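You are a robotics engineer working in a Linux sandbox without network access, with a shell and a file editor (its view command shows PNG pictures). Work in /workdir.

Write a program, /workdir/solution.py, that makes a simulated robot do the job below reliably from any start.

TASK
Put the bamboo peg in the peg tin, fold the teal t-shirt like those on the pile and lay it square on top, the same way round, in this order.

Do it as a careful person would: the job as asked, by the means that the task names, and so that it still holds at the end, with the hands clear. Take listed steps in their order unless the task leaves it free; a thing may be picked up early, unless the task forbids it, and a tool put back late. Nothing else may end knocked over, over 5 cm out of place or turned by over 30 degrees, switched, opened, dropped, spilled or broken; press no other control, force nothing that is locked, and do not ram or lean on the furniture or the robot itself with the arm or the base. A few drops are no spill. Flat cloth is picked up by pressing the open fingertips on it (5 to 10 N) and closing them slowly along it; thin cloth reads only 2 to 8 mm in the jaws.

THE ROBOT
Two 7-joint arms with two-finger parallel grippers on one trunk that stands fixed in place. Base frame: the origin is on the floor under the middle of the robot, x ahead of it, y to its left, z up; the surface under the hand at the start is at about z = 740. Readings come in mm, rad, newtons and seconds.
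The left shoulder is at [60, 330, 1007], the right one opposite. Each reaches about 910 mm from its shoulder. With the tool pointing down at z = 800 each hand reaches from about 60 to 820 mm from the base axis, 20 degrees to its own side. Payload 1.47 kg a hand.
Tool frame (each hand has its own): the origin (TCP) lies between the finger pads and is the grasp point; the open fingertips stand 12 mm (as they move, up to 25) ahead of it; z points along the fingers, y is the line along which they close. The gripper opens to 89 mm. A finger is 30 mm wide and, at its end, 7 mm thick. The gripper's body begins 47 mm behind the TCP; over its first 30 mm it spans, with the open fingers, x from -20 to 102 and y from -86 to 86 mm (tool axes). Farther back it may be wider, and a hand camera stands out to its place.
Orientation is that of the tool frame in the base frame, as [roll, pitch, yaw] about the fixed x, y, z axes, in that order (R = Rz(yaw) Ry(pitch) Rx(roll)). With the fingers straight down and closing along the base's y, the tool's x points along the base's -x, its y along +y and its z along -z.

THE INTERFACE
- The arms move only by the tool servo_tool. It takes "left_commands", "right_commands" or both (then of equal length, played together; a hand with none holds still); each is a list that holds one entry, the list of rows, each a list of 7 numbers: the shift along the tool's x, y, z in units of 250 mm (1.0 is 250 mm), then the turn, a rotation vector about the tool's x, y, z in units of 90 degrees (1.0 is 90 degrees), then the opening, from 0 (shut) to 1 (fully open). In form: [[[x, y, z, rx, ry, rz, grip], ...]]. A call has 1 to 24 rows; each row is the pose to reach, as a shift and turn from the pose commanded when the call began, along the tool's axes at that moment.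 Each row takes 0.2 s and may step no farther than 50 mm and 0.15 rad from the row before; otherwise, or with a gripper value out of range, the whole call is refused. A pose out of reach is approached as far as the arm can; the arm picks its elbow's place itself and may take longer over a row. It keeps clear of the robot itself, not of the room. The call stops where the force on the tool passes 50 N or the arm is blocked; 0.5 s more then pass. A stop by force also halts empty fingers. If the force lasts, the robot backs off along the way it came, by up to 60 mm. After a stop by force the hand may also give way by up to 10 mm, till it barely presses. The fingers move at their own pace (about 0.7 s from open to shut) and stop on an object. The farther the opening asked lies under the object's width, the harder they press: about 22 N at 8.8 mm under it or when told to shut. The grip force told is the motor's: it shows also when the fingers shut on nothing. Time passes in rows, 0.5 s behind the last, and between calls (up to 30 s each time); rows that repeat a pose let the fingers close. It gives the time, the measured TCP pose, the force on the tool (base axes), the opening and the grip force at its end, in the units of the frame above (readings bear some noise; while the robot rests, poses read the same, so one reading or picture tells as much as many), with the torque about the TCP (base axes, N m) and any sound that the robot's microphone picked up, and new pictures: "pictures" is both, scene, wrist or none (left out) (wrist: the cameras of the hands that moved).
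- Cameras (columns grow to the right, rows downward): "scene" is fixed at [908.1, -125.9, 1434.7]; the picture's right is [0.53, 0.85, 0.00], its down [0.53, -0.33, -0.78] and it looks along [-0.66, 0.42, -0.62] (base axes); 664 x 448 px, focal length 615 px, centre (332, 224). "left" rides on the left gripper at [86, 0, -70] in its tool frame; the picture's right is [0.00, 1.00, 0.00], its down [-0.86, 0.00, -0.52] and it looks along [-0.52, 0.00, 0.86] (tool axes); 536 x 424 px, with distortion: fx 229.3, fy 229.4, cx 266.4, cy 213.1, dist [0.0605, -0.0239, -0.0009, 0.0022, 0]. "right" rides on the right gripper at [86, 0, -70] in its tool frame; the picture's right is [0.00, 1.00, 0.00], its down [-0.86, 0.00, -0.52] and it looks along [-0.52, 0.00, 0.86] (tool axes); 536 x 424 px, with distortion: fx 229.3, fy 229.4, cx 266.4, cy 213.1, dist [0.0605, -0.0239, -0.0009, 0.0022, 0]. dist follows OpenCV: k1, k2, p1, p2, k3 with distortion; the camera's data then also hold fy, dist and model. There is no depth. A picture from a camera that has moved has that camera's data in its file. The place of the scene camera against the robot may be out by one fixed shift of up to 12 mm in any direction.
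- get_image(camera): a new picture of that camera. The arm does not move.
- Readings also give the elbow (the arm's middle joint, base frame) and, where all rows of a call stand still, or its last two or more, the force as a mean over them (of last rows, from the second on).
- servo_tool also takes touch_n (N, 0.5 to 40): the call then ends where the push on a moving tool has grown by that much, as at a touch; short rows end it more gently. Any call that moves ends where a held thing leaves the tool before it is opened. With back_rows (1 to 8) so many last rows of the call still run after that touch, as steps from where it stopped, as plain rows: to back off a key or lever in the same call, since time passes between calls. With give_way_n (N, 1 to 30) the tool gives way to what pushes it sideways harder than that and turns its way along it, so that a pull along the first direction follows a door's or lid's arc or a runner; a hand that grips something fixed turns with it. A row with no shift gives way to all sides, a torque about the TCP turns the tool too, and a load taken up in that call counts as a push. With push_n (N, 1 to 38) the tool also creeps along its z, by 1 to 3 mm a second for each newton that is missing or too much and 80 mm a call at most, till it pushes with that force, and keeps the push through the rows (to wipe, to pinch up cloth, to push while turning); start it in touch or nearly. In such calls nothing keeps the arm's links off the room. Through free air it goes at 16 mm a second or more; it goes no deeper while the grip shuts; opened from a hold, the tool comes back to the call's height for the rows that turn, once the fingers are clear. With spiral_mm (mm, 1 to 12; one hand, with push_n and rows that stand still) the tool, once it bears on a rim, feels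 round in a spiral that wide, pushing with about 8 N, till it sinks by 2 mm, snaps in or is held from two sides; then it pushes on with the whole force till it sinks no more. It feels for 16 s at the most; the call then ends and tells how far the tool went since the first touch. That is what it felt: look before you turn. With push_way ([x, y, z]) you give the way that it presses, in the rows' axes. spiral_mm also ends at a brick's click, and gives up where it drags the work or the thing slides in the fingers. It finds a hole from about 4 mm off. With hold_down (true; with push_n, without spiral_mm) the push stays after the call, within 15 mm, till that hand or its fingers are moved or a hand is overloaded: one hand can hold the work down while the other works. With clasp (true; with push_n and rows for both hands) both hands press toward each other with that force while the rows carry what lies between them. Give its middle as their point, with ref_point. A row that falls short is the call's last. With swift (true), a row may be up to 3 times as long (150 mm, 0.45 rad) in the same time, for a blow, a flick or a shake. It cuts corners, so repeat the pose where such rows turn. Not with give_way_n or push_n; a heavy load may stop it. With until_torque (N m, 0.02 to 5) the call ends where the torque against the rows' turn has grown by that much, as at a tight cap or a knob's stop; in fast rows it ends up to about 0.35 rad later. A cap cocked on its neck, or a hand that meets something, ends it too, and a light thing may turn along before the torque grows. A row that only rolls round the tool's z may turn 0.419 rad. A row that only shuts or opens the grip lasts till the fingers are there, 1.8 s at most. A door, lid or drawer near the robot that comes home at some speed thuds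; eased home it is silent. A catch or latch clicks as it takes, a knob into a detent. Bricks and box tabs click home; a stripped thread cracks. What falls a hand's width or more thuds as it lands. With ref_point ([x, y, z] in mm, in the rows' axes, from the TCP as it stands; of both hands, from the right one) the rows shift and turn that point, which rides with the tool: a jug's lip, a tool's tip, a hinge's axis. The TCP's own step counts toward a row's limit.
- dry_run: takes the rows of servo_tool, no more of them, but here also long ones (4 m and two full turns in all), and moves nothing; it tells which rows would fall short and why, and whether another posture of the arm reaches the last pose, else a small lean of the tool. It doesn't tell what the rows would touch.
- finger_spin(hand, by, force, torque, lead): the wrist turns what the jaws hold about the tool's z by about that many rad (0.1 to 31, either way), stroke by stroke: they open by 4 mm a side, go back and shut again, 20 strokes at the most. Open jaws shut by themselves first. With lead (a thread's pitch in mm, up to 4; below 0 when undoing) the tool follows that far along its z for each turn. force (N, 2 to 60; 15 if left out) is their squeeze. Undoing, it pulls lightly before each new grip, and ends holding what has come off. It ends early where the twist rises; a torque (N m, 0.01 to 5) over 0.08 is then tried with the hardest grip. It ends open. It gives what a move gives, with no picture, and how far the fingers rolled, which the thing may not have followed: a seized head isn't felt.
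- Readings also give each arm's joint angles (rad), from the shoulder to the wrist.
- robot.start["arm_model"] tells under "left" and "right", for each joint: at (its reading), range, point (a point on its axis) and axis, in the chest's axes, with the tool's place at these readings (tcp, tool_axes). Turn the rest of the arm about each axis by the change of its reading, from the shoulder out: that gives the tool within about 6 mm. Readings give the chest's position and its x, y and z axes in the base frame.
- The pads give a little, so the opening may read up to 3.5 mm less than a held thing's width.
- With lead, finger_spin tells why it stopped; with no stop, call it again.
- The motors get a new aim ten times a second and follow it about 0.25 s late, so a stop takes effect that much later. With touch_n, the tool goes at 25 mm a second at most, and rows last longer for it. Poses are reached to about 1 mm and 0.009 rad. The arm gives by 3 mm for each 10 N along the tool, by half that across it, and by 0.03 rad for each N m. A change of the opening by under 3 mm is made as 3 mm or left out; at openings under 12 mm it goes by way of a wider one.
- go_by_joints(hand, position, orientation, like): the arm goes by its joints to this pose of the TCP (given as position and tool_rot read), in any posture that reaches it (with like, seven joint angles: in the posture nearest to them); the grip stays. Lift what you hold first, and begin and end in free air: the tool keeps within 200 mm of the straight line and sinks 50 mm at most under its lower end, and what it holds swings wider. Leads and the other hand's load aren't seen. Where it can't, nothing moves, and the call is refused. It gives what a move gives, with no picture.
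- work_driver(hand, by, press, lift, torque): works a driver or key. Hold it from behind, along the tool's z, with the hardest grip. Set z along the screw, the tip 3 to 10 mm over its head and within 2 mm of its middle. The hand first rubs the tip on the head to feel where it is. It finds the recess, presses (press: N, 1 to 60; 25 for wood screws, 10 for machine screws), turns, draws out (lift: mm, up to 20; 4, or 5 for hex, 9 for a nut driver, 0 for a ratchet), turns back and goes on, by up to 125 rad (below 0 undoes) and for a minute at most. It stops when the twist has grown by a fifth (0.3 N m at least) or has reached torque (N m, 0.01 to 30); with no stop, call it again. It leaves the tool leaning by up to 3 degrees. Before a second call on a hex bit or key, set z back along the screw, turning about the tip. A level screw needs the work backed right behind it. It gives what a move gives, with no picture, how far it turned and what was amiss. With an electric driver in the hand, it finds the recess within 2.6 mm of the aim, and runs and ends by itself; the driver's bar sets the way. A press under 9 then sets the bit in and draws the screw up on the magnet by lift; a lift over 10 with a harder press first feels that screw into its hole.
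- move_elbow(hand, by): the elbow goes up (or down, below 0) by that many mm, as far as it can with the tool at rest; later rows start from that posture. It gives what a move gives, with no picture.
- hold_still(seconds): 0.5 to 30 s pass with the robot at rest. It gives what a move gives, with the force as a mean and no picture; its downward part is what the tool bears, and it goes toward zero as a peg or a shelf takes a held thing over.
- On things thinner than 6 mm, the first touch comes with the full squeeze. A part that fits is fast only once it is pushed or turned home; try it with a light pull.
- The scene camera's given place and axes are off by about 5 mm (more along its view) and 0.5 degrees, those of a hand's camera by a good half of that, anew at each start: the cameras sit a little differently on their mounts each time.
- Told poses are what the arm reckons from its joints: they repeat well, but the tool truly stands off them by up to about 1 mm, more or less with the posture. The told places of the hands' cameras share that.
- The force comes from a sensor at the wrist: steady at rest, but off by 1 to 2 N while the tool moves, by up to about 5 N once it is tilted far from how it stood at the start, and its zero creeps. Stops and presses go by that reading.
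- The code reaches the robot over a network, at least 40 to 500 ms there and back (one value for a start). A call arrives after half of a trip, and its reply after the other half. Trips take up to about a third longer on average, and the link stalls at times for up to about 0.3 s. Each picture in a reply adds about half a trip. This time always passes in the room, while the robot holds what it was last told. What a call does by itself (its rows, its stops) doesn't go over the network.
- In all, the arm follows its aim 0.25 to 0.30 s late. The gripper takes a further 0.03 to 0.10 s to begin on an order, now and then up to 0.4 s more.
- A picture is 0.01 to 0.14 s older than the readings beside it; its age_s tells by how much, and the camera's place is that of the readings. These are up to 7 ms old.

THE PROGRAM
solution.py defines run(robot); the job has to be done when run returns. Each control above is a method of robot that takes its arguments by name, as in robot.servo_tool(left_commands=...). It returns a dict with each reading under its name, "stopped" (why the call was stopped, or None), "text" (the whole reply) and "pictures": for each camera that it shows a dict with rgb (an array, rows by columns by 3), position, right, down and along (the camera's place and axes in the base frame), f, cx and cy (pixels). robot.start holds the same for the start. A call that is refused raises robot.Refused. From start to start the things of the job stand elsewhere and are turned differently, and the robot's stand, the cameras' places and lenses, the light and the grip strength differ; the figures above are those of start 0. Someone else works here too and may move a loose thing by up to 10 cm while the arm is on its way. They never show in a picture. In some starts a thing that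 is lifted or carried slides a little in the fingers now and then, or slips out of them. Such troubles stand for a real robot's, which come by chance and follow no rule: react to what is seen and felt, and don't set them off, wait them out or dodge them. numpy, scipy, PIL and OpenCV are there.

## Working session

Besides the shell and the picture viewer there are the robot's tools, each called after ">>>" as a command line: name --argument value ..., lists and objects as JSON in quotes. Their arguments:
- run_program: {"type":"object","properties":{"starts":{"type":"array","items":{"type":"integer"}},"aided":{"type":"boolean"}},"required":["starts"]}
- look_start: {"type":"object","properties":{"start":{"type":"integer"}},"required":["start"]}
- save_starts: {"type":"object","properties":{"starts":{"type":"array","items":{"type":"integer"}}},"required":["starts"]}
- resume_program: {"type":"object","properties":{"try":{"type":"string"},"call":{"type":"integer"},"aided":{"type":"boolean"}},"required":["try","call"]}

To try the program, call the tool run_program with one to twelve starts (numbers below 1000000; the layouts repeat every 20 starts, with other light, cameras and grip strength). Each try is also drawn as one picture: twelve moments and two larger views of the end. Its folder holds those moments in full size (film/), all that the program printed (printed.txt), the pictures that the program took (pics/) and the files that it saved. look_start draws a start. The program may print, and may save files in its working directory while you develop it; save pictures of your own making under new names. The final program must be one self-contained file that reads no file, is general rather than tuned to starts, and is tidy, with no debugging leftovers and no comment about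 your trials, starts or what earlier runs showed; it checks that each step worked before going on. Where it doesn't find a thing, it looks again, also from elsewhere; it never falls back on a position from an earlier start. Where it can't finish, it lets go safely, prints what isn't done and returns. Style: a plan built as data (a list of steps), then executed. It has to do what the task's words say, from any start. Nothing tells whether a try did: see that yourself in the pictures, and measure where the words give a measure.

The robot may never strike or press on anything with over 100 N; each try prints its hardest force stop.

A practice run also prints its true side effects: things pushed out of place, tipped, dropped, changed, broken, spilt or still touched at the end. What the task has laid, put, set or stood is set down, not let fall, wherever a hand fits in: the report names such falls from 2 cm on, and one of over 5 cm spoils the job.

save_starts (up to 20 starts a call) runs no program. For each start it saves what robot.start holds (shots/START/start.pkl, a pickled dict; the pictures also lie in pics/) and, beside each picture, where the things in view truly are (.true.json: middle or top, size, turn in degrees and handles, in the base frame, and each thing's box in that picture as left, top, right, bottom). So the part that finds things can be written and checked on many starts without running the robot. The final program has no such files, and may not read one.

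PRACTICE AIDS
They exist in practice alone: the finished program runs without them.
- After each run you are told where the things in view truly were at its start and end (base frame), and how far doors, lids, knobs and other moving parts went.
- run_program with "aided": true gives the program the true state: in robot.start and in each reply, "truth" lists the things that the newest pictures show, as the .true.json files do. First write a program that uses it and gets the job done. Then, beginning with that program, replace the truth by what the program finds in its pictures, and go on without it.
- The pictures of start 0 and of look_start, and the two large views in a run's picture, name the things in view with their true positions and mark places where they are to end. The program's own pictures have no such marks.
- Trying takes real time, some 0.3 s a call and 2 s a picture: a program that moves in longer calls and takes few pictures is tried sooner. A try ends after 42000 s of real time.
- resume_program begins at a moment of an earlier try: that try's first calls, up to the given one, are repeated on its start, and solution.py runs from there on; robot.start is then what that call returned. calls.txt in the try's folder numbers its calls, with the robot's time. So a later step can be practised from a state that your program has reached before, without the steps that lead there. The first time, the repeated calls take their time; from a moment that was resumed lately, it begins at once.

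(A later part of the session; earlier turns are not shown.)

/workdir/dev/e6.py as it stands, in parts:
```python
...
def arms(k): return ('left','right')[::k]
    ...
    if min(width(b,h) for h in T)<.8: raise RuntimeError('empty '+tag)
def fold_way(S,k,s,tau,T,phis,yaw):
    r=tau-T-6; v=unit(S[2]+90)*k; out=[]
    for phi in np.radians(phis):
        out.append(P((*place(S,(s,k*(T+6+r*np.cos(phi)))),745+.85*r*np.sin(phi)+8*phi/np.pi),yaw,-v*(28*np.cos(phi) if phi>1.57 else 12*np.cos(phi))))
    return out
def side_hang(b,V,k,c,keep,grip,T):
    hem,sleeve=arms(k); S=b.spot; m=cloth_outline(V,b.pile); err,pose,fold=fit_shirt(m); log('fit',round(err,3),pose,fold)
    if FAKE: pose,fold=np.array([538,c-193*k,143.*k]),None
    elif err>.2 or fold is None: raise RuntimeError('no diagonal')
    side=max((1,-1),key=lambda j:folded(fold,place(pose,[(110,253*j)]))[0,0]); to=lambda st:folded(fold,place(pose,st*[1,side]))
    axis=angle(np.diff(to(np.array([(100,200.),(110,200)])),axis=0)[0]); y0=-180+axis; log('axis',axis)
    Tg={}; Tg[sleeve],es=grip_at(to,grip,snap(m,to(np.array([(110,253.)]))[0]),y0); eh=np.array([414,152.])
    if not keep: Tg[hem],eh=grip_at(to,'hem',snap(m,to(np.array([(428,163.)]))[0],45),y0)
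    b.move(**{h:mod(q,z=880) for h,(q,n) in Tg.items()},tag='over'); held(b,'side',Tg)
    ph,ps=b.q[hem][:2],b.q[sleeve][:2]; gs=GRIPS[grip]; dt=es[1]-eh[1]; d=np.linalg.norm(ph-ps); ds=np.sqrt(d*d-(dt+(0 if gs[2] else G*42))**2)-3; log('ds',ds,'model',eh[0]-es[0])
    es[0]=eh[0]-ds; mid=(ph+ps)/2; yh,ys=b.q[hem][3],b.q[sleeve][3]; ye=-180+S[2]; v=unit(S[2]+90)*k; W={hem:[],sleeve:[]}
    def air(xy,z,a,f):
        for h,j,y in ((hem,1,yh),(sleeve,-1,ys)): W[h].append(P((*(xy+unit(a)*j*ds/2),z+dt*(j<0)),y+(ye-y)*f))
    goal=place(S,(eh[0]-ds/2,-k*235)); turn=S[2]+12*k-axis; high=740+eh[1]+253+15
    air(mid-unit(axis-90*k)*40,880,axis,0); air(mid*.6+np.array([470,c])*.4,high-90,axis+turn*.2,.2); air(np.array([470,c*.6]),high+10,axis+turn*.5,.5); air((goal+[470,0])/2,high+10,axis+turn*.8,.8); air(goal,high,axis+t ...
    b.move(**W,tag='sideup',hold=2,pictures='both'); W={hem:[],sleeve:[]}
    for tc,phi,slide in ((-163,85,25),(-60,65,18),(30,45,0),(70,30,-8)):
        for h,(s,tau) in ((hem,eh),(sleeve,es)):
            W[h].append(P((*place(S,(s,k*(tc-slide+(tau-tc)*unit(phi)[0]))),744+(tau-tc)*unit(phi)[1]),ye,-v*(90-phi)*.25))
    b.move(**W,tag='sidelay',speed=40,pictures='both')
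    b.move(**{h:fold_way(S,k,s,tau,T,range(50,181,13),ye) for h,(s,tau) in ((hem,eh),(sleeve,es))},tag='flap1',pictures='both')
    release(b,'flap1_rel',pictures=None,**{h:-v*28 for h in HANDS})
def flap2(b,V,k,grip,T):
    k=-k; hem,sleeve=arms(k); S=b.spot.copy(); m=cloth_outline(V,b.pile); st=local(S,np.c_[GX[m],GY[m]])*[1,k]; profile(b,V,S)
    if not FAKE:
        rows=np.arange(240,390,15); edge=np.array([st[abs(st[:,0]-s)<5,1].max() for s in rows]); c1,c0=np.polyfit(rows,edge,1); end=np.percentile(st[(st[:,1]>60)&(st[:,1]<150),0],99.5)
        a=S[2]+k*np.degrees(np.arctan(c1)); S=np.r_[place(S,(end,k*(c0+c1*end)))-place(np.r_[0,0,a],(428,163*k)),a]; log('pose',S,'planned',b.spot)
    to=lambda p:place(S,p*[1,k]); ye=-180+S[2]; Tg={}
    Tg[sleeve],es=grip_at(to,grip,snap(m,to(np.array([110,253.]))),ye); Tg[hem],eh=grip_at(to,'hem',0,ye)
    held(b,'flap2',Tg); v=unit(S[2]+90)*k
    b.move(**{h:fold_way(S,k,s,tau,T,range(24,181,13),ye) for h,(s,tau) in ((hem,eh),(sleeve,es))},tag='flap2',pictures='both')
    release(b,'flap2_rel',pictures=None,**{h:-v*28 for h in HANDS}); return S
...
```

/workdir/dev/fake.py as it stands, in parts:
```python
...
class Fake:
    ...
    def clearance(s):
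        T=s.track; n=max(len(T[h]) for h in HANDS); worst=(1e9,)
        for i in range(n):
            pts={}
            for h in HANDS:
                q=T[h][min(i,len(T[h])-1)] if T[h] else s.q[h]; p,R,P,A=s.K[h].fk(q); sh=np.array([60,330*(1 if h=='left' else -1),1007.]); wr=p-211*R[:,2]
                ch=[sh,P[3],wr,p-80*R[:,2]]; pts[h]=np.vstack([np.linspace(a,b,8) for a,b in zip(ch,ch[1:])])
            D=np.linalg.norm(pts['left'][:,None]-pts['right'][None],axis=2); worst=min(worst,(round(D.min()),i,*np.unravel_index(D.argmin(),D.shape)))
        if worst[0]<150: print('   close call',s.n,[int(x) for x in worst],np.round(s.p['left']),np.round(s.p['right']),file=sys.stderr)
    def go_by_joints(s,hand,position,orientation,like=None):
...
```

```bash
cd /workdir; python3 - <<'E'
s=open('dev/e6.py').read()
s=s.replace("k=-k; hem,sleeve=arms(k); S=b.spot.copy()","hem,sleeve=arms(k); k=-k; S=b.spot.copy()")
s=s.replace("def fold_way(S,k,s,tau,T,phis,yaw):","def fold_way(S,k,s,tau,T,phis,yaw,out_lean=12,in_lean=28):").replace("-v*(28*np.cos(phi) if phi>1.57 else 12*np.cos(phi))","-v*np.cos(phi)*(in_lean if phi>1.57 else out_lean)")
s=s.replace("ye,-v*(90-phi)*.25))","ye,-v*(90-phi)*(.15 if h==hem else -.25)))")
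s=s.replace("range(50,181,13),ye) for","range(50,181,13),ye,*((10,28) if h==hem else (-18,28))) for")
s=s.replace("range(24,181,13),ye) for","range(24,181,13),ye,*((10,28) if h==hem else (10,8))) for")
s=s.replace("(70,30,-8)","(70,36,-12)")
open('dev/e6.py','w').write(s)
s=open('dev/fake.py').read().replace("worst[0]<150","worst[0]<140"); open('dev/fake.py','w').write(s)
E
cat dev/lib1.py dev/see.py dev/things.py dev/common.py dev/e6.py > solution.py
timeout 550 python3 dev/fake.py 200 220 205 225 209 229 201 240 245 249 216 236 2>&1 | cut -c1-200; grep -v obs /tmp/fake/000_start245/log.txt | cut -c1-170
```

```text
start 200
   time 124 calls 42
start 220
   close call 22 [125, 13, 11, 15] [607. 225. 809.] [350. 231. 859.]
   close call 23 [123, 3, 11, 15] [632. 110. 775.] [404. -25. 775.]
   time 124 calls 42
start 205
   time 121 calls 42
start 225
   time 121 calls 42
start 209
   time 122 calls 42
start 229
   close call 23 [136, 3, 11, 15] [629. 123. 775.] [380.  -3. 775.]
   time 124 calls 42
start 201
   time 121 calls 42
start 240
   time 127 calls 44
start 245
   time 122 calls 43
start 249
   time 123 calls 43
start 216
   time 121 calls 43
start 236
   time 125 calls 43
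(-1, 'norot', 'keep', 'cuff', 82, (10, 0.6))
1 [joints] t=3.0 wall=0 l:[470, 330, 1170] F[0.0, 0.0, 0.0] w88.9 r:[463, 1, 1048] F[0.0, 0.0, 0.0] w88.9 
2 [joints] t=6.0 wall=0 l:[470, 330, 1170] F[0.0, 0.0, 0.0] w88.9 r:[470, -230, 1170] F[0.0, 0.0, 0.0] w88.9 
3 [survey] t=6.9 wall=0 l:[470, 330, 1170] F[0.0, 0.0, 0.0] w88.8 r:[470, -230, 1170] F[0.0, 0.0, 0.0] w88.8 
      tin [533.  405.3 249.5] 0.082
      pile [ 438.6 -371.7   27.2] 0.088
spot [240.  12.   0.]
spot [235.7  44.5 -12. ]
corners [(array([451. ,   1.8]), 189), (array([395.8,  13.6]), 153), (array([340.4, 215.4]), 140), (array([308.8, 169. ]), 138), (array([308.2,  99.7]), 124)]
4 [turn] t=11.4 wall=0 l:[347, 203, 920] F[0.0, 0.0, 0.0] w39.96 r:[340, -250, 1040] F[0.0, 0.0, 0.0] w71.04 
5 [heap_pre] t=12.7 wall=0 l:[347, 203, 830] F[0.0, 0.0, 0.0] w39.96 r:[340, -250, 1040] F[0.0, 0.0, 0.0] w71.04 
6 [heap_close] t=15.6 wall=0 l:[347, 203, 740] F[0.0, 0.0, 0.0] w4.0 r:[340, -250, 1040] F[0.0, 0.0, 0.0] w71.04 
7 [lift] t=21.1 wall=0 l:[430, 10, 1470] F[0.0, 0.0, 0.0] w4.0 r:[340, -250, 1040] F[0.0, 0.0, 0.0] w71.04 
8 [lift] t=22.4 wall=0 l:[430, 10, 1470] F[0.0, 0.0, 0.0] w4.0 r:[340, -250, 1040] F[0.0, 0.0, 0.0] w71.04 
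9 [hang0] t=23.3 wall=0 l:[430, 10, 1470] F[0.0, 0.0, 0.0] w4.0 r:[340, -250, 1040] F[0.0, 0.0, 0.0] w71.04 
10 [hang1] t=24.8 wall=0 l:[430, 10, 1470] F[0.0, 0.0, 0.0] w4.0 r:[380, -230, 900] F[0.0, 0.0, 0.0] w71.04 
11 [hang2] t=26.1 wall=1 l:[430, 10, 1470] F[0.0, 0.0, 0.0] w4.0 r:[450, -230, 990] F[0.0, 0.0, 0.0] w71.04 
12 [near] t=27.4 wall=1 l:[430, 10, 1470] F[0.0, 0.0, 0.0] w4.0 r:[390, -107, 973] F[0.0, 0.0, 0.0] w71.04 
13 [catch] t=30.1 wall=1 l:[430, 10, 1470] F[0.0, 0.0, 0.0] w4.0 r:[391, -5, 996] F[0.0, 0.0, 0.0] w4.0 
span 473.57050772170385
14 [lay1] t=35.6 wall=1 l:[412, 290, 802] F[0.0, 0.0, 0.0] w4.0 r:[413, -178, 796] F[0.0, 0.0, 0.0] w4.0 
15 [lay1] t=36.7 wall=1 l:[335, 290, 762] F[0.0, 0.0, 0.0] w4.0 r:[335, -178, 756] F[0.0, 0.0, 0.0] w4.0 
16 [rel1] t=38.6 wall=1 l:[335, 302, 842] F[0.0, 0.0, 0.0] w39.96 r:[335, -178, 756] F[0.0, 0.0, 0.0] w4.0 
17 [look1] t=41.9 wall=1 l:[520, 76, 1150] F[0.0, 0.0, 0.0] w88.8 r:[335, -178, 756] F[0.0, 0.0, 0.0] w4.0 
fit 3.935 [226.1 178.1 311.8] None
axis -142.99999999999994
      snap [602.4 -19.1] [-99.6  69. ]
18 [over] t=47.0 wall=1 l:[585, -17, 880] F[0.0, 0.0, 0.0] w39.96 r:[335, -178, 756] F[0.0, 0.0, 0.0] w4.0 
19 [side_pre] t=48.3 wall=1 l:[585, -17, 830] F[0.0, 0.0, 0.0] w39.96 r:[335, -178, 756] F[0.0, 0.0, 0.0] w4.0 
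20 [side_close] t=51.2 wall=1 l:[583, 2, 740] F[0.0, 0.0, 0.0] w4.0 r:[335, -178, 756] F[0.0, 0.0, 0.0] w4.0 
ds 294.7461712859767 model 301.428
21 [sideup] t=56.7 wall=1 l:[409, 219, 1243] F[0.0, 0.0, 0.0] w4.0 r:[607, 0, 1170] F[0.0, 0.0, 0.0] w4.0 
22 [sideup] t=58.8 wall=1 l:[411, 279, 1233] F[0.0, 0.0, 0.0] w4.0 r:[680, 159, 1160] F[0.0, 0.0, 0.0] w4.0 
23 [sidelay] t=62.9 wall=1 l:[309, -183, 835] F[0.0, 0.0, 0.0] w4.0 r:[610, -187, 792] F[0.0, 0.0, 0.0] w4.0 
24 [flap1] t=65.8 wall=1 l:[362, 67, 753] F[0.0, 0.0, 0.0] w4.0 r:[636, -65, 753] F[0.0, 0.0, 0.0] w4.0 
25 [flap1_rel] t=67.7 wall=1 l:[368, 95, 833] F[0.0, 0.0, 0.0] w35.52 r:[641, -38, 833] F[0.0, 0.0, 0.0] w35.52 
26 [look2] t=70.2 wall=1 l:[490, 150, 1150] F[0.0, 0.0, 0.0] w88.8 r:[490, -150, 1150] F[0.0, 0.0, 0.0] w88.8 
profile s 46.0 249.0 [(50, 133, 147), (120, 21, 192), (190, 19, 159)]
      snap [395.9 269.1] [-56.9 -51.1]
27 [flap2_pre] t=73.1 wall=1 l:[405, 255, 830] F[0.0, 0.0, 0.0] w39.96 r:[670, 115, 830] F[0.0, 0.0, 0.0] w39.96 
28 [flap2_close] t=76.0 wall=1 l:[392, 241, 740] F[0.0, 0.0, 0.0] w4.0 r:[666, 96, 740] F[0.0, 0.0, 0.0] w4.0 
29 [flap2] t=80.1 wall=1 l:[336, -27, 753] F[0.0, 0.0, 0.0] w4.0 r:[644, -6, 753] F[0.0, 0.0, 0.0] w4.0 
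30 [flap2_rel] t=82.0 wall=1 l:[330, -54, 833] F[0.0, 0.0, 0.0] w35.52 r:[638, -33, 833] F[0.0, 0.0, 0.0] w35.52 
31 [look3] t=84.7 wall=1 l:[490, 150, 1150] F[0.0, 0.0, 0.0] w88.8 r:[490, -150, 1150] F[0.0, 0.0, 0.0] w88.8 
profile s 46.0 249.0 [(50, 133, 147), (120, 21, 192), (190, 19, 159)]
32 [end_pre] t=88.2 wall=1 l:[659, 14, 830] F[0.0, 0.0, 0.0] w44.4 r:[634, -100, 830] F[0.0, 0.0, 0.0] w44.4 
33 [end_close] t=91.1 wall=1 l:[638, 18, 742] F[0.0, 0.0, 0.0] w4.0 r:[614, -95, 742] F[0.0, 0.0, 0.0] w4.0 
34 [half] t=94.2 wall=1 l:[294, 91, 768] F[0.0, 0.0, 0.0] w4.0 r:[270, -22, 768] F[0.0, 0.0, 0.0] w4.0 
35 [half_rel] t=96.1 wall=1 l:[266, 97, 848] F[0.0, 0.0, 0.0] w35.52 r:[242, -16, 848] F[0.0, 0.0, 0.0] w35.52 
36 [look4] t=99.8 wall=1 l:[400, 150, 1150] F[0.0, 0.0, 0.0] w88.8 r:[400, -150, 1150] F[0.0, 0.0, 0.0] w88.8 
profile s 46.0 249.0 [(50, 133, 147), (120, 21, 192), (190, 19, 159)]
37 [packet_pre] t=103.5 wall=2 l:[269, 97, 820] F[0.0, 0.0, 0.0] w53.279999999999994 r:[244, -17, 820] F[0.0, 0.0, 0.0] w53.279999999999994 
38 [packet_close] t=106.6 wall=2 l:[290, 92, 747] F[0.0, 0.0, 0.0] w4.0 r:[266, -21, 747] F[0.0, 0.0, 0.0] w4.0 
39 [packetup] t=109.1 wall=2 l:[406, 68, 994] F[0.0, 0.0, 0.0] w4.0 r:[382, -46, 994] F[0.0, 0.0, 0.0] w4.0 
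40 [overpile] t=112.8 wall=2 l:[303, -376, 994] F[0.0, 0.0, 0.0] w4.0 r:[356, -479, 994] F[0.0, 0.0, 0.0] w4.0 
41 [place] t=116.5 wall=2 l:[466, -292, 807] F[0.0, 0.0, 0.0] w4.0 r:[519, -396, 807] F[0.0, 0.0, 0.0] w4.0 
42 [place_rel] t=118.4 wall=2 l:[506, -272, 887] F[0.0, 0.0, 0.0] w44.4 r:[559, -375, 887] F[0.0, 0.0, 0.0] w44.4 
43 [final] t=121.9 wall=2 l:[288, -78, 900] F[0.0, 0.0, 0.0] w88.8 r:[456, -363, 1060] F[0.0, 0.0, 0.0] w88.8 
```

>>> run_program --starts '[200,220,205,225,209,229,201,240,245,249,216,236]' --aided true

```text
start 200: the program crashed; ended at 100 s after 29 calls; force stops 0; side effects: ts shirt is still touched; picture: runs/008_start200/film.png
truly, at the start (base frame, mm): bamboo peg middle [325.0, 359.0, 748.0], turned 177.0 degrees; peg tin top [519.0, 447.0, 744.0], turned -115.0 degrees; teal t-shirt middle [403.0, 114.0, 772.0], its own corners (two of the hem, then the upper outer ends) [[324.0, 110.0, 741.0], [396.0, 118.0, 741.0], [452.0, 16.0, 741.0], [348.0, 191.0, 741.0]], the middle of its top edge [487.0, 92.0, 745.0], 21% lying open; peg tin middle [519.0, 447.0, 760.0], turned -115.0 degrees; folded teal t-shirt middle [388.0, -375.0, 780.0], turned -113.0 degrees
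truly, at the end (base frame, mm): bamboo peg middle [325.0, 359.0, 748.0], turned 177.0 degrees; peg tin top [519.0, 447.0, 744.0], turned -115.0 degrees; teal t-shirt middle [475.0, 26.0, 750.0], its own corners (two of the hem, then the upper outer ends) [[658.0, 95.0, 755.0], [680.0, 29.0, 742.0], [459.0, -175.0, 745.0], [356.0, -39.0, 760.0]], the middle of its top edge [368.0, -4.0, 742.0], 53% lying open; folded teal t-shirt middle [388.0, -375.0, 780.0], turned -113.0 degrees; shirt board middle [393.0, -381.0, 744.0], turned -115.0 degrees; folded teal t-shirt middle [393.0, -381.0, 759.0], turned -116.0 degrees; washing basket middle [833.0, -327.0, 780.0], turned -84.0 degrees
Traceback (most recent call last):
  File "solution.py", line 532, in run
    side_hang(b,V,k,cd,keep,grip,T); S=flap2(b,look6(b,'look2',c),k,grip,T)
                                       ~~~~~^^^^^^^^^^^^^^^^^^^^^^^^^^^^^^^
  File "solution.py", line 496, in flap2
    held(b,'flap2',Tg); v=unit(S[2]+90)*k
    ~~~~^^^^^^^^^^^^^^
  File "solution.py", line 461, in held
    if min(width(b,h) for h in T)<.8: raise RuntimeError('empty '+tag)
                                      ^^^^^^^^^^^^^^^^^^^^^^^^^^^^^^^^
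RuntimeError: empty flap2

start 220: the program crashed; ended at 60 s after 20 calls; force stops 0; side effects: none; picture: runs/008_start220/film.png
truly, at the start (base frame, mm): bamboo peg middle [325.0, 359.0, 748.0], turned 177.0 degrees; peg tin top [519.0, 447.0, 744.0], turned -115.0 degrees; teal t-shirt middle [403.0, 114.0, 772.0], its own corners (two of the hem, then the upper outer ends) [[324.0, 110.0, 741.0], [396.0, 118.0, 741.0], [452.0, 16.0, 741.0], [348.0, 191.0, 741.0]], the middle of its top edge [487.0, 92.0, 745.0], 21% lying open; peg tin middle [519.0, 447.0, 760.0], turned -115.0 degrees
truly, at the end (base frame, mm): bamboo peg middle [325.0, 359.0, 748.0], turned 177.0 degrees; peg tin top [519.0, 447.0, 744.0], turned -115.0 degrees; teal t-shirt middle [402.0, -20.0, 746.0], its own corners (two of the hem, then the upper outer ends) [[322.0, 238.0, 744.0], [454.0, 32.0, 741.0], [327.0, -200.0, 773.0], [590.0, 115.0, 745.0]], the middle of its top edge [526.0, -139.0, 742.0], 64% lying open; peg tin middle [519.0, 447.0, 760.0], turned -115.0 degrees
Traceback (most recent call last):
  File "solution.py", line 532, in run
    side_hang(b,V,k,cd,keep,grip,T); S=flap2(b,look6(b,'look2',c),k,grip,T)
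    ~~~~~~~~~^^^^^^^^^^^^^^^^^^^^^^
  File "solution.py", line 475, in side_hang
    b.move(**{h:mod(q,z=880) for h,(q,n) in Tg.items()},tag='over'); held(b,'side',Tg)
                                                                     ~~~~^^^^^^^^^^^^^
  File "solution.py", line 457, in held
    pinch(b,tag,**T)
    ~~~~~^^^^^^^^^^^
  File "solution.py", line 345, in pinch
    b.play(rows,tag+'_close',pictures='wrist')
    ~~~~~~^^^^^^^^^^^^^^^^^^^^^^^^^^^^^^^^^^^^
  File "solution.py", line 87, in play
    s.last=s.r.servo_tool(**cmd,**kw); short=False
           ~~~~~~~~~~~~~~^^^^^^^^^^^^
Refused: row 1 steps farther than a row can; nothing moved

start 205: the program ran to its end; ended at 148 s after 42 calls; force stops 0; side effects: none; picture: runs/008_start205/film.png
truly, at the start (base frame, mm): bamboo peg middle [354.0, 397.0, 748.0], turned -103.0 degrees; peg tin top [525.0, 398.0, 744.0], turned -111.0 degrees; teal t-shirt middle [403.0, 114.0, 772.0], its own corners (two of the hem, then the upper outer ends) [[324.0, 110.0, 741.0], [396.0, 118.0, 741.0], [452.0, 16.0, 741.0], [348.0, 191.0, 741.0]], the middle of its top edge [487.0, 92.0, 745.0], 21% lying open; peg tin middle [525.0, 398.0, 760.0], turned -111.0 degrees
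truly, at the end (base frame, mm): bamboo peg middle [354.0, 397.0, 748.0], turned -103.0 degrees; peg tin top [525.0, 398.0, 744.0], turned -111.0 degrees; teal t-shirt middle [492.0, -352.0, 802.0], its own corners (two of the hem, then the upper outer ends) [[582.0, -302.0, 748.0], [583.0, -336.0, 771.0], [502.0, -371.0, 804.0], [483.0, -360.0, 828.0]], the middle of its top edge [534.0, -342.0, 822.0], 24% lying open; folded teal t-shirt middle [441.0, -375.0, 780.0], turned -62.0 degrees; folded teal t-shirt middle [453.0, -381.0, 759.0], turned -65.0 degrees; shirt board middle [449.0, -375.0, 744.0], turned -63.0 degrees

start 225: the program crashed; ended at 107 s after 30 calls; force stops 0; side effects: ts shirt is still touched; picture: runs/008_start225/film.png
truly, at the start (base frame, mm): bamboo peg middle [354.0, 397.0, 748.0], turned -103.0 degrees; peg tin top [525.0, 398.0, 744.0], turned -111.0 degrees; teal t-shirt middle [403.0, 114.0, 772.0], its own corners (two of the hem, then the upper outer ends) [[324.0, 110.0, 741.0], [396.0, 118.0, 741.0], [452.0, 16.0, 741.0], [348.0, 191.0, 741.0]], the middle of its top edge [487.0, 92.0, 745.0], 21% lying open; peg tin middle [525.0, 398.0, 760.0], turned -111.0 degrees
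truly, at the end (base frame, mm): bamboo peg middle [354.0, 397.0, 748.0], turned -103.0 degrees; peg tin top [525.0, 398.0, 744.0], turned -111.0 degrees; teal t-shirt middle [483.0, 28.0, 750.0], its own corners (two of the hem, then the upper outer ends) [[657.0, 82.0, 746.0], [673.0, 37.0, 752.0], [461.0, -177.0, 753.0], [383.0, 7.0, 745.0]], the middle of its top edge [304.0, -5.0, 743.0], 54% lying open; folded teal t-shirt middle [441.0, -375.0, 780.0], turned -62.0 degrees; shirt board middle [449.0, -375.0, 744.0], turned -63.0 degrees; folded teal t-shirt middle [453.0, -381.0, 759.0], turned -65.0 degrees; peg tin middle [525.0, 398.0, 760.0], turned -111.0 degrees
Traceback (most recent call last):
  File "solution.py", line 532, in run
    side_hang(b,V,k,cd,keep,grip,T); S=flap2(b,look6(b,'look2',c),k,grip,T)
                                       ~~~~~^^^^^^^^^^^^^^^^^^^^^^^^^^^^^^^
  File "solution.py", line 496, in flap2
    held(b,'flap2',Tg); v=unit(S[2]+90)*k
    ~~~~^^^^^^^^^^^^^^
  File "solution.py", line 461, in held
    if min(width(b,h) for h in T)<.8: raise RuntimeError('empty '+tag)
                                      ^^^^^^^^^^^^^^^^^^^^^^^^^^^^^^^^
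RuntimeError: empty flap2

start 209: the program ran to its end; ended at 153 s after 42 calls; force stops 0; side effects: none; picture: runs/008_start209/film.png
truly, at the start (base frame, mm): bamboo peg middle [344.0, 447.0, 748.0], turned 44.0 degrees; peg tin top [491.0, 437.0, 744.0], turned -128.0 degrees; teal t-shirt middle [403.0, 114.0, 772.0], its own corners (two of the hem, then the upper outer ends) [[324.0, 110.0, 741.0], [396.0, 118.0, 741.0], [452.0, 16.0, 741.0], [348.0, 191.0, 741.0]], the middle of its top edge [487.0, 92.0, 745.0], 21% lying open; peg tin middle [491.0, 437.0, 760.0], turned -128.0 degrees
truly, at the end (base frame, mm): bamboo peg middle [344.0, 447.0, 748.0], turned 44.0 degrees; peg tin top [491.0, 437.0, 744.0], turned -128.0 degrees; teal t-shirt middle [356.0, -380.0, 806.0], its own corners (two of the hem, then the upper outer ends) [[460.0, -308.0, 822.0], [482.0, -352.0, 814.0], [439.0, -442.0, 793.0], [258.0, -423.0, 801.0]], the middle of its top edge [382.0, -399.0, 837.0], 29% lying open; folded teal t-shirt middle [373.0, -366.0, 780.0], turned -74.0 degrees; folded teal t-shirt middle [386.0, -365.0, 759.0], turned -77.0 degrees; shirt board middle [380.0, -367.0, 744.0], turned -75.0 degrees

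start 229: the program ran to its end; ended at 148 s after 43 calls; force stops 0; side effects: none; picture: runs/008_start229/film.png
truly, at the start (base frame, mm): bamboo peg middle [344.0, 447.0, 748.0], turned 44.0 degrees; peg tin top [491.0, 437.0, 744.0], turned -128.0 degrees; teal t-shirt middle [403.0, 114.0, 772.0], its own corners (two of the hem, then the upper outer ends) [[324.0, 110.0, 741.0], [396.0, 118.0, 741.0], [452.0, 16.0, 741.0], [348.0, 191.0, 741.0]], the middle of its top edge [487.0, 92.0, 745.0], 21% lying open; peg tin middle [491.0, 437.0, 760.0], turned -128.0 degrees
truly, at the end (base frame, mm): bamboo peg middle [344.0, 447.0, 748.0], turned 44.0 degrees; peg tin top [491.0, 437.0, 744.0], turned -128.0 degrees; teal t-shirt middle [327.0, -287.0, 785.0], its own corners (two of the hem, then the upper outer ends) [[401.0, -336.0, 812.0], [444.0, -367.0, 809.0], [349.0, -220.0, 771.0], [253.0, -234.0, 757.0]], the middle of its top edge [283.0, -255.0, 743.0], 25% lying open; folded teal t-shirt middle [373.0, -366.0, 780.0], turned -74.0 degrees; folded teal t-shirt middle [386.0, -365.0, 759.0], turned -77.0 degrees; shirt board middle [380.0, -367.0, 744.0], turned -75.0 degrees

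start 201: the program crashed; ended at 117 s after 39 calls; force stops 0; side effects: none; picture: runs/008_start201/film.png
truly, at the start (base frame, mm): bamboo peg middle [354.0, 323.0, 748.0], turned -78.0 degrees; peg tin top [517.0, 337.0, 744.0], turned -103.0 degrees; teal t-shirt middle [403.0, 14.0, 772.0], its own corners (two of the hem, then the upper outer ends) [[324.0, 10.0, 741.0], [396.0, 18.0, 741.0], [452.0, -84.0, 741.0], [348.0, 91.0, 741.0]], the middle of its top edge [487.0, -8.0, 745.0], 21% lying open; peg tin middle [517.0, 337.0, 760.0], turned -103.0 degrees
truly, at the end (base frame, mm): bamboo peg middle [354.0, 323.0, 748.0], turned -78.0 degrees; peg tin top [517.0, 337.0, 744.0], turned -103.0 degrees; teal t-shirt middle [352.0, 33.0, 761.0], its own corners (two of the hem, then the upper outer ends) [[270.0, -13.0, 787.0], [255.0, -30.0, 764.0], [308.0, 39.0, 761.0], [364.0, 13.0, 769.0]], the middle of its top edge [254.0, -4.0, 742.0], 19% lying open; peg tin middle [517.0, 337.0, 760.0], turned -103.0 degrees; shirt board middle [387.0, -451.0, 744.0], turned -92.0 degrees
Traceback (most recent call last):
  File "solution.py", line 533, in run
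    half6(b,S,profile(b,look6(b,'look3',c),S)); transfer6(b,S,profile(b,look6(b,'look4',c,400),S),*tr)
                                                ~~~~~~~~~^^^^^^^^^^^^^^^^^^^^^^^^^^^^^^^^^^^^^^^^^^^^^
  File "solution.py", line 513, in transfer6
    b.play({h:[eased(h,q) for q in [at(k,1,z,g) for z in (790,770,Z(1),Z(1))]+[at(k,f,Z(f),g*max(f-.2,0)) for f in (1,.8,.6,.4,.2,.15,.15,.15)]] for h,k in K},'packet_close',pictures='both')
    ~~~~~~^^^^^^^^^^^^^^^^^^^^^^^^^^^^^^^^^^^^^^^^^^^^^^^^^^^^^^^^^^^^^^^^^^^^^^^^^^^^^^^^^^^^^^^^^^^^^^^^^^^^^^^^^^^^^^^^^^^^^^^^^^^^^^^^^^^^^^^^^^^^^^^^^^^^^^^^^^^^^^^^^^^^^^^^^^^^^^^^^^^^
  File "solution.py", line 87, in play
    s.last=s.r.servo_tool(**cmd,**kw); short=False
           ~~~~~~~~~~~~~~^^^^^^^^^^^^
Refused: row 1 steps farther than a row can; nothing moved

start 240: the program ran to its end; ended at 170 s after 46 calls; force stops 0; side effects: none; picture: runs/008_start240/film.png
truly, at the start (base frame, mm): bamboo peg middle [325.0, 359.0, 748.0], turned 177.0 degrees; peg tin top [519.0, 447.0, 744.0], turned -115.0 degrees; teal t-shirt middle [403.0, 114.0, 772.0], its own corners (two of the hem, then the upper outer ends) [[324.0, 110.0, 741.0], [396.0, 118.0, 741.0], [452.0, 16.0, 741.0], [348.0, 191.0, 741.0]], the middle of its top edge [487.0, 92.0, 745.0], 21% lying open; peg tin middle [519.0, 447.0, 760.0], turned -115.0 degrees
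truly, at the end (base frame, mm): bamboo peg middle [325.0, 359.0, 748.0], turned 177.0 degrees; peg tin top [519.0, 447.0, 744.0], turned -115.0 degrees; teal t-shirt middle [381.0, -363.0, 805.0], its own corners (two of the hem, then the upper outer ends) [[479.0, -400.0, 820.0], [463.0, -453.0, 816.0], [397.0, -334.0, 817.0], [387.0, -372.0, 805.0]], the middle of its top edge [456.0, -413.0, 823.0], 27% lying open; folded teal t-shirt middle [388.0, -375.0, 780.0], turned -113.0 degrees; folded teal t-shirt middle [393.0, -381.0, 759.0], turned -116.0 degrees; shirt board middle [393.0, -381.0, 744.0], turned -115.0 degrees; washing basket middle [833.0, -327.0, 780.0], turned -84.0 degrees

start 245: the program crashed; ended at 51 s after 17 calls; force stops 0; side effects: ts shirt is still touched; picture: runs/008_start245/film.png
truly, at the start (base frame, mm): bamboo peg middle [354.0, 397.0, 748.0], turned -103.0 degrees; peg tin top [525.0, 398.0, 744.0], turned -111.0 degrees; teal t-shirt middle [403.0, 114.0, 772.0], its own corners (two of the hem, then the upper outer ends) [[324.0, 110.0, 741.0], [396.0, 118.0, 741.0], [452.0, 16.0, 741.0], [348.0, 191.0, 741.0]], the middle of its top edge [487.0, 92.0, 745.0], 21% lying open; peg tin middle [525.0, 398.0, 760.0], turned -111.0 degrees
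truly, at the end (base frame, mm): bamboo peg middle [354.0, 397.0, 748.0], turned -103.0 degrees; peg tin top [525.0, 398.0, 744.0], turned -111.0 degrees; teal t-shirt middle [433.0, 83.0, 751.0], its own corners (two of the hem, then the upper outer ends) [[521.0, 44.0, 742.0], [334.0, -130.0, 771.0], [640.0, -13.0, 743.0], [337.0, 232.0, 760.0]], the middle of its top edge [522.0, 213.0, 742.0], 56% lying open; folded teal t-shirt middle [441.0, -375.0, 780.0], turned -62.0 degrees; shirt board middle [449.0, -375.0, 744.0], turned -63.0 degrees; folded teal t-shirt middle [453.0, -381.0, 759.0], turned -65.0 degrees
Traceback (most recent call last):
  File "solution.py", line 532, in run
    side_hang(b,V,k,cd,keep,grip,T); S=flap2(b,look6(b,'look2',c),k,grip,T)
    ~~~~~~~~~^^^^^^^^^^^^^^^^^^^^^^
  File "solution.py", line 470, in side_hang
    elif err>.2 or fold is None: raise RuntimeError('no diagonal')
                                 ^^^^^^^^^^^^^^^^^^^^^^^^^^^^^^^^^
RuntimeError: no diagonal

start 249: the program crashed; ended at 62 s after 22 calls; force stops 0; side effects: ts shirt is still touched; picture: runs/008_start249/film.png
truly, at the start (base frame, mm): bamboo peg middle [344.0, 447.0, 748.0], turned 44.0 degrees; peg tin top [491.0, 437.0, 744.0], turned -128.0 degrees; teal t-shirt middle [403.0, 114.0, 772.0], its own corners (two of the hem, then the upper outer ends) [[324.0, 110.0, 741.0], [396.0, 118.0, 741.0], [452.0, 16.0, 741.0], [348.0, 191.0, 741.0]], the middle of its top edge [487.0, 92.0, 745.0], 21% lying open; peg tin middle [491.0, 437.0, 760.0], turned -128.0 degrees
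truly, at the end (base frame, mm): bamboo peg middle [344.0, 447.0, 748.0], turned 44.0 degrees; peg tin top [491.0, 437.0, 744.0], turned -128.0 degrees; teal t-shirt middle [406.0, 92.0, 748.0], its own corners (two of the hem, then the upper outer ends) [[444.0, 53.0, 742.0], [341.0, -130.0, 751.0], [579.0, -35.0, 745.0], [342.0, 316.0, 762.0]], the middle of its top edge [541.0, 191.0, 742.0], 64% lying open; folded teal t-shirt middle [373.0, -366.0, 780.0], turned -74.0 degrees; shirt board middle [380.0, -367.0, 744.0], turned -75.0 degrees; folded teal t-shirt middle [386.0, -365.0, 759.0], turned -77.0 degrees
Traceback (most recent call last):
  File "solution.py", line 532, in run
    side_hang(b,V,k,cd,keep,grip,T); S=flap2(b,look6(b,'look2',c),k,grip,T)
    ~~~~~~~~~^^^^^^^^^^^^^^^^^^^^^^
  File "solution.py", line 475, in side_hang
    b.move(**{h:mod(q,z=880) for h,(q,n) in Tg.items()},tag='over'); held(b,'side',Tg)
                                                                     ~~~~^^^^^^^^^^^^^
  File "solution.py", line 461, in held
    if min(width(b,h) for h in T)<.8: raise RuntimeError('empty '+tag)
                                      ^^^^^^^^^^^^^^^^^^^^^^^^^^^^^^^^
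RuntimeError: empty side

start 216: the program crashed; ended at 48 s after 17 calls; force stops 0; side effects: none; picture: runs/008_start216/film.png
truly, at the start (base frame, mm): bamboo peg middle [350.0, 458.0, 748.0], turned 87.0 degrees; peg tin top [490.0, 411.0, 744.0], turned -97.0 degrees; teal t-shirt middle [403.0, 114.0, 772.0], its own corners (two of the hem, then the upper outer ends) [[324.0, 110.0, 741.0], [396.0, 118.0, 741.0], [452.0, 16.0, 741.0], [348.0, 191.0, 741.0]], the middle of its top edge [487.0, 92.0, 745.0], 21% lying open; peg tin middle [490.0, 411.0, 760.0], turned -97.0 degrees
truly, at the end (base frame, mm): bamboo peg middle [350.0, 458.0, 748.0], turned 87.0 degrees; peg tin top [490.0, 411.0, 744.0], turned -97.0 degrees; teal t-shirt middle [444.0, 99.0, 750.0], its own corners (two of the hem, then the upper outer ends) [[512.0, 64.0, 742.0], [341.0, -121.0, 753.0], [658.0, -2.0, 744.0], [320.0, 243.0, 749.0]], the middle of its top edge [540.0, 226.0, 742.0], 62% lying open
Traceback (most recent call last):
  File "solution.py", line 532, in run
    side_hang(b,V,k,cd,keep,grip,T); S=flap2(b,look6(b,'look2',c),k,grip,T)
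    ~~~~~~~~~^^^^^^^^^^^^^^^^^^^^^^
  File "solution.py", line 470, in side_hang
    elif err>.2 or fold is None: raise RuntimeError('no diagonal')
                                 ^^^^^^^^^^^^^^^^^^^^^^^^^^^^^^^^^
RuntimeError: no diagonal

start 236: the program crashed; ended at 93 s after 30 calls; force stops 0; side effects: ts shirt is still touched; picture: runs/008_start236/film.png
truly, at the start (base frame, mm): bamboo peg middle [350.0, 458.0, 748.0], turned 87.0 degrees; peg tin top [490.0, 411.0, 744.0], turned -97.0 degrees; teal t-shirt middle [403.0, 114.0, 772.0], its own corners (two of the hem, then the upper outer ends) [[324.0, 110.0, 741.0], [396.0, 118.0, 741.0], [452.0, 16.0, 741.0], [348.0, 191.0, 741.0]], the middle of its top edge [487.0, 92.0, 745.0], 21% lying open; peg tin middle [490.0, 411.0, 760.0], turned -97.0 degrees
truly, at the end (base frame, mm): bamboo peg middle [350.0, 458.0, 748.0], turned 87.0 degrees; peg tin top [467.0, 425.0, 744.0], turned -101.0 degrees; teal t-shirt middle [505.0, 17.0, 752.0], its own corners (two of the hem, then the upper outer ends) [[619.0, -18.0, 742.0], [627.0, -47.0, 750.0], [392.0, 86.0, 753.0], [547.0, 215.0, 748.0]], the middle of its top edge [358.0, 63.0, 744.0], 45% lying open; peg tin middle [467.0, 425.0, 760.0], turned -101.0 degrees
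Traceback (most recent call last):
  File "solution.py", line 532, in run
    side_hang(b,V,k,cd,keep,grip,T); S=flap2(b,look6(b,'look2',c),k,grip,T)
                                       ~~~~~^^^^^^^^^^^^^^^^^^^^^^^^^^^^^^^
  File "solution.py", line 496, in flap2
    held(b,'flap2',Tg); v=unit(S[2]+90)*k
    ~~~~^^^^^^^^^^^^^^
  File "solution.py", line 461, in held
    if min(width(b,h) for h in T)<.8: raise RuntimeError('empty '+tag)
                                      ^^^^^^^^^^^^^^^^^^^^^^^^^^^^^^^^
RuntimeError: empty flap2
```

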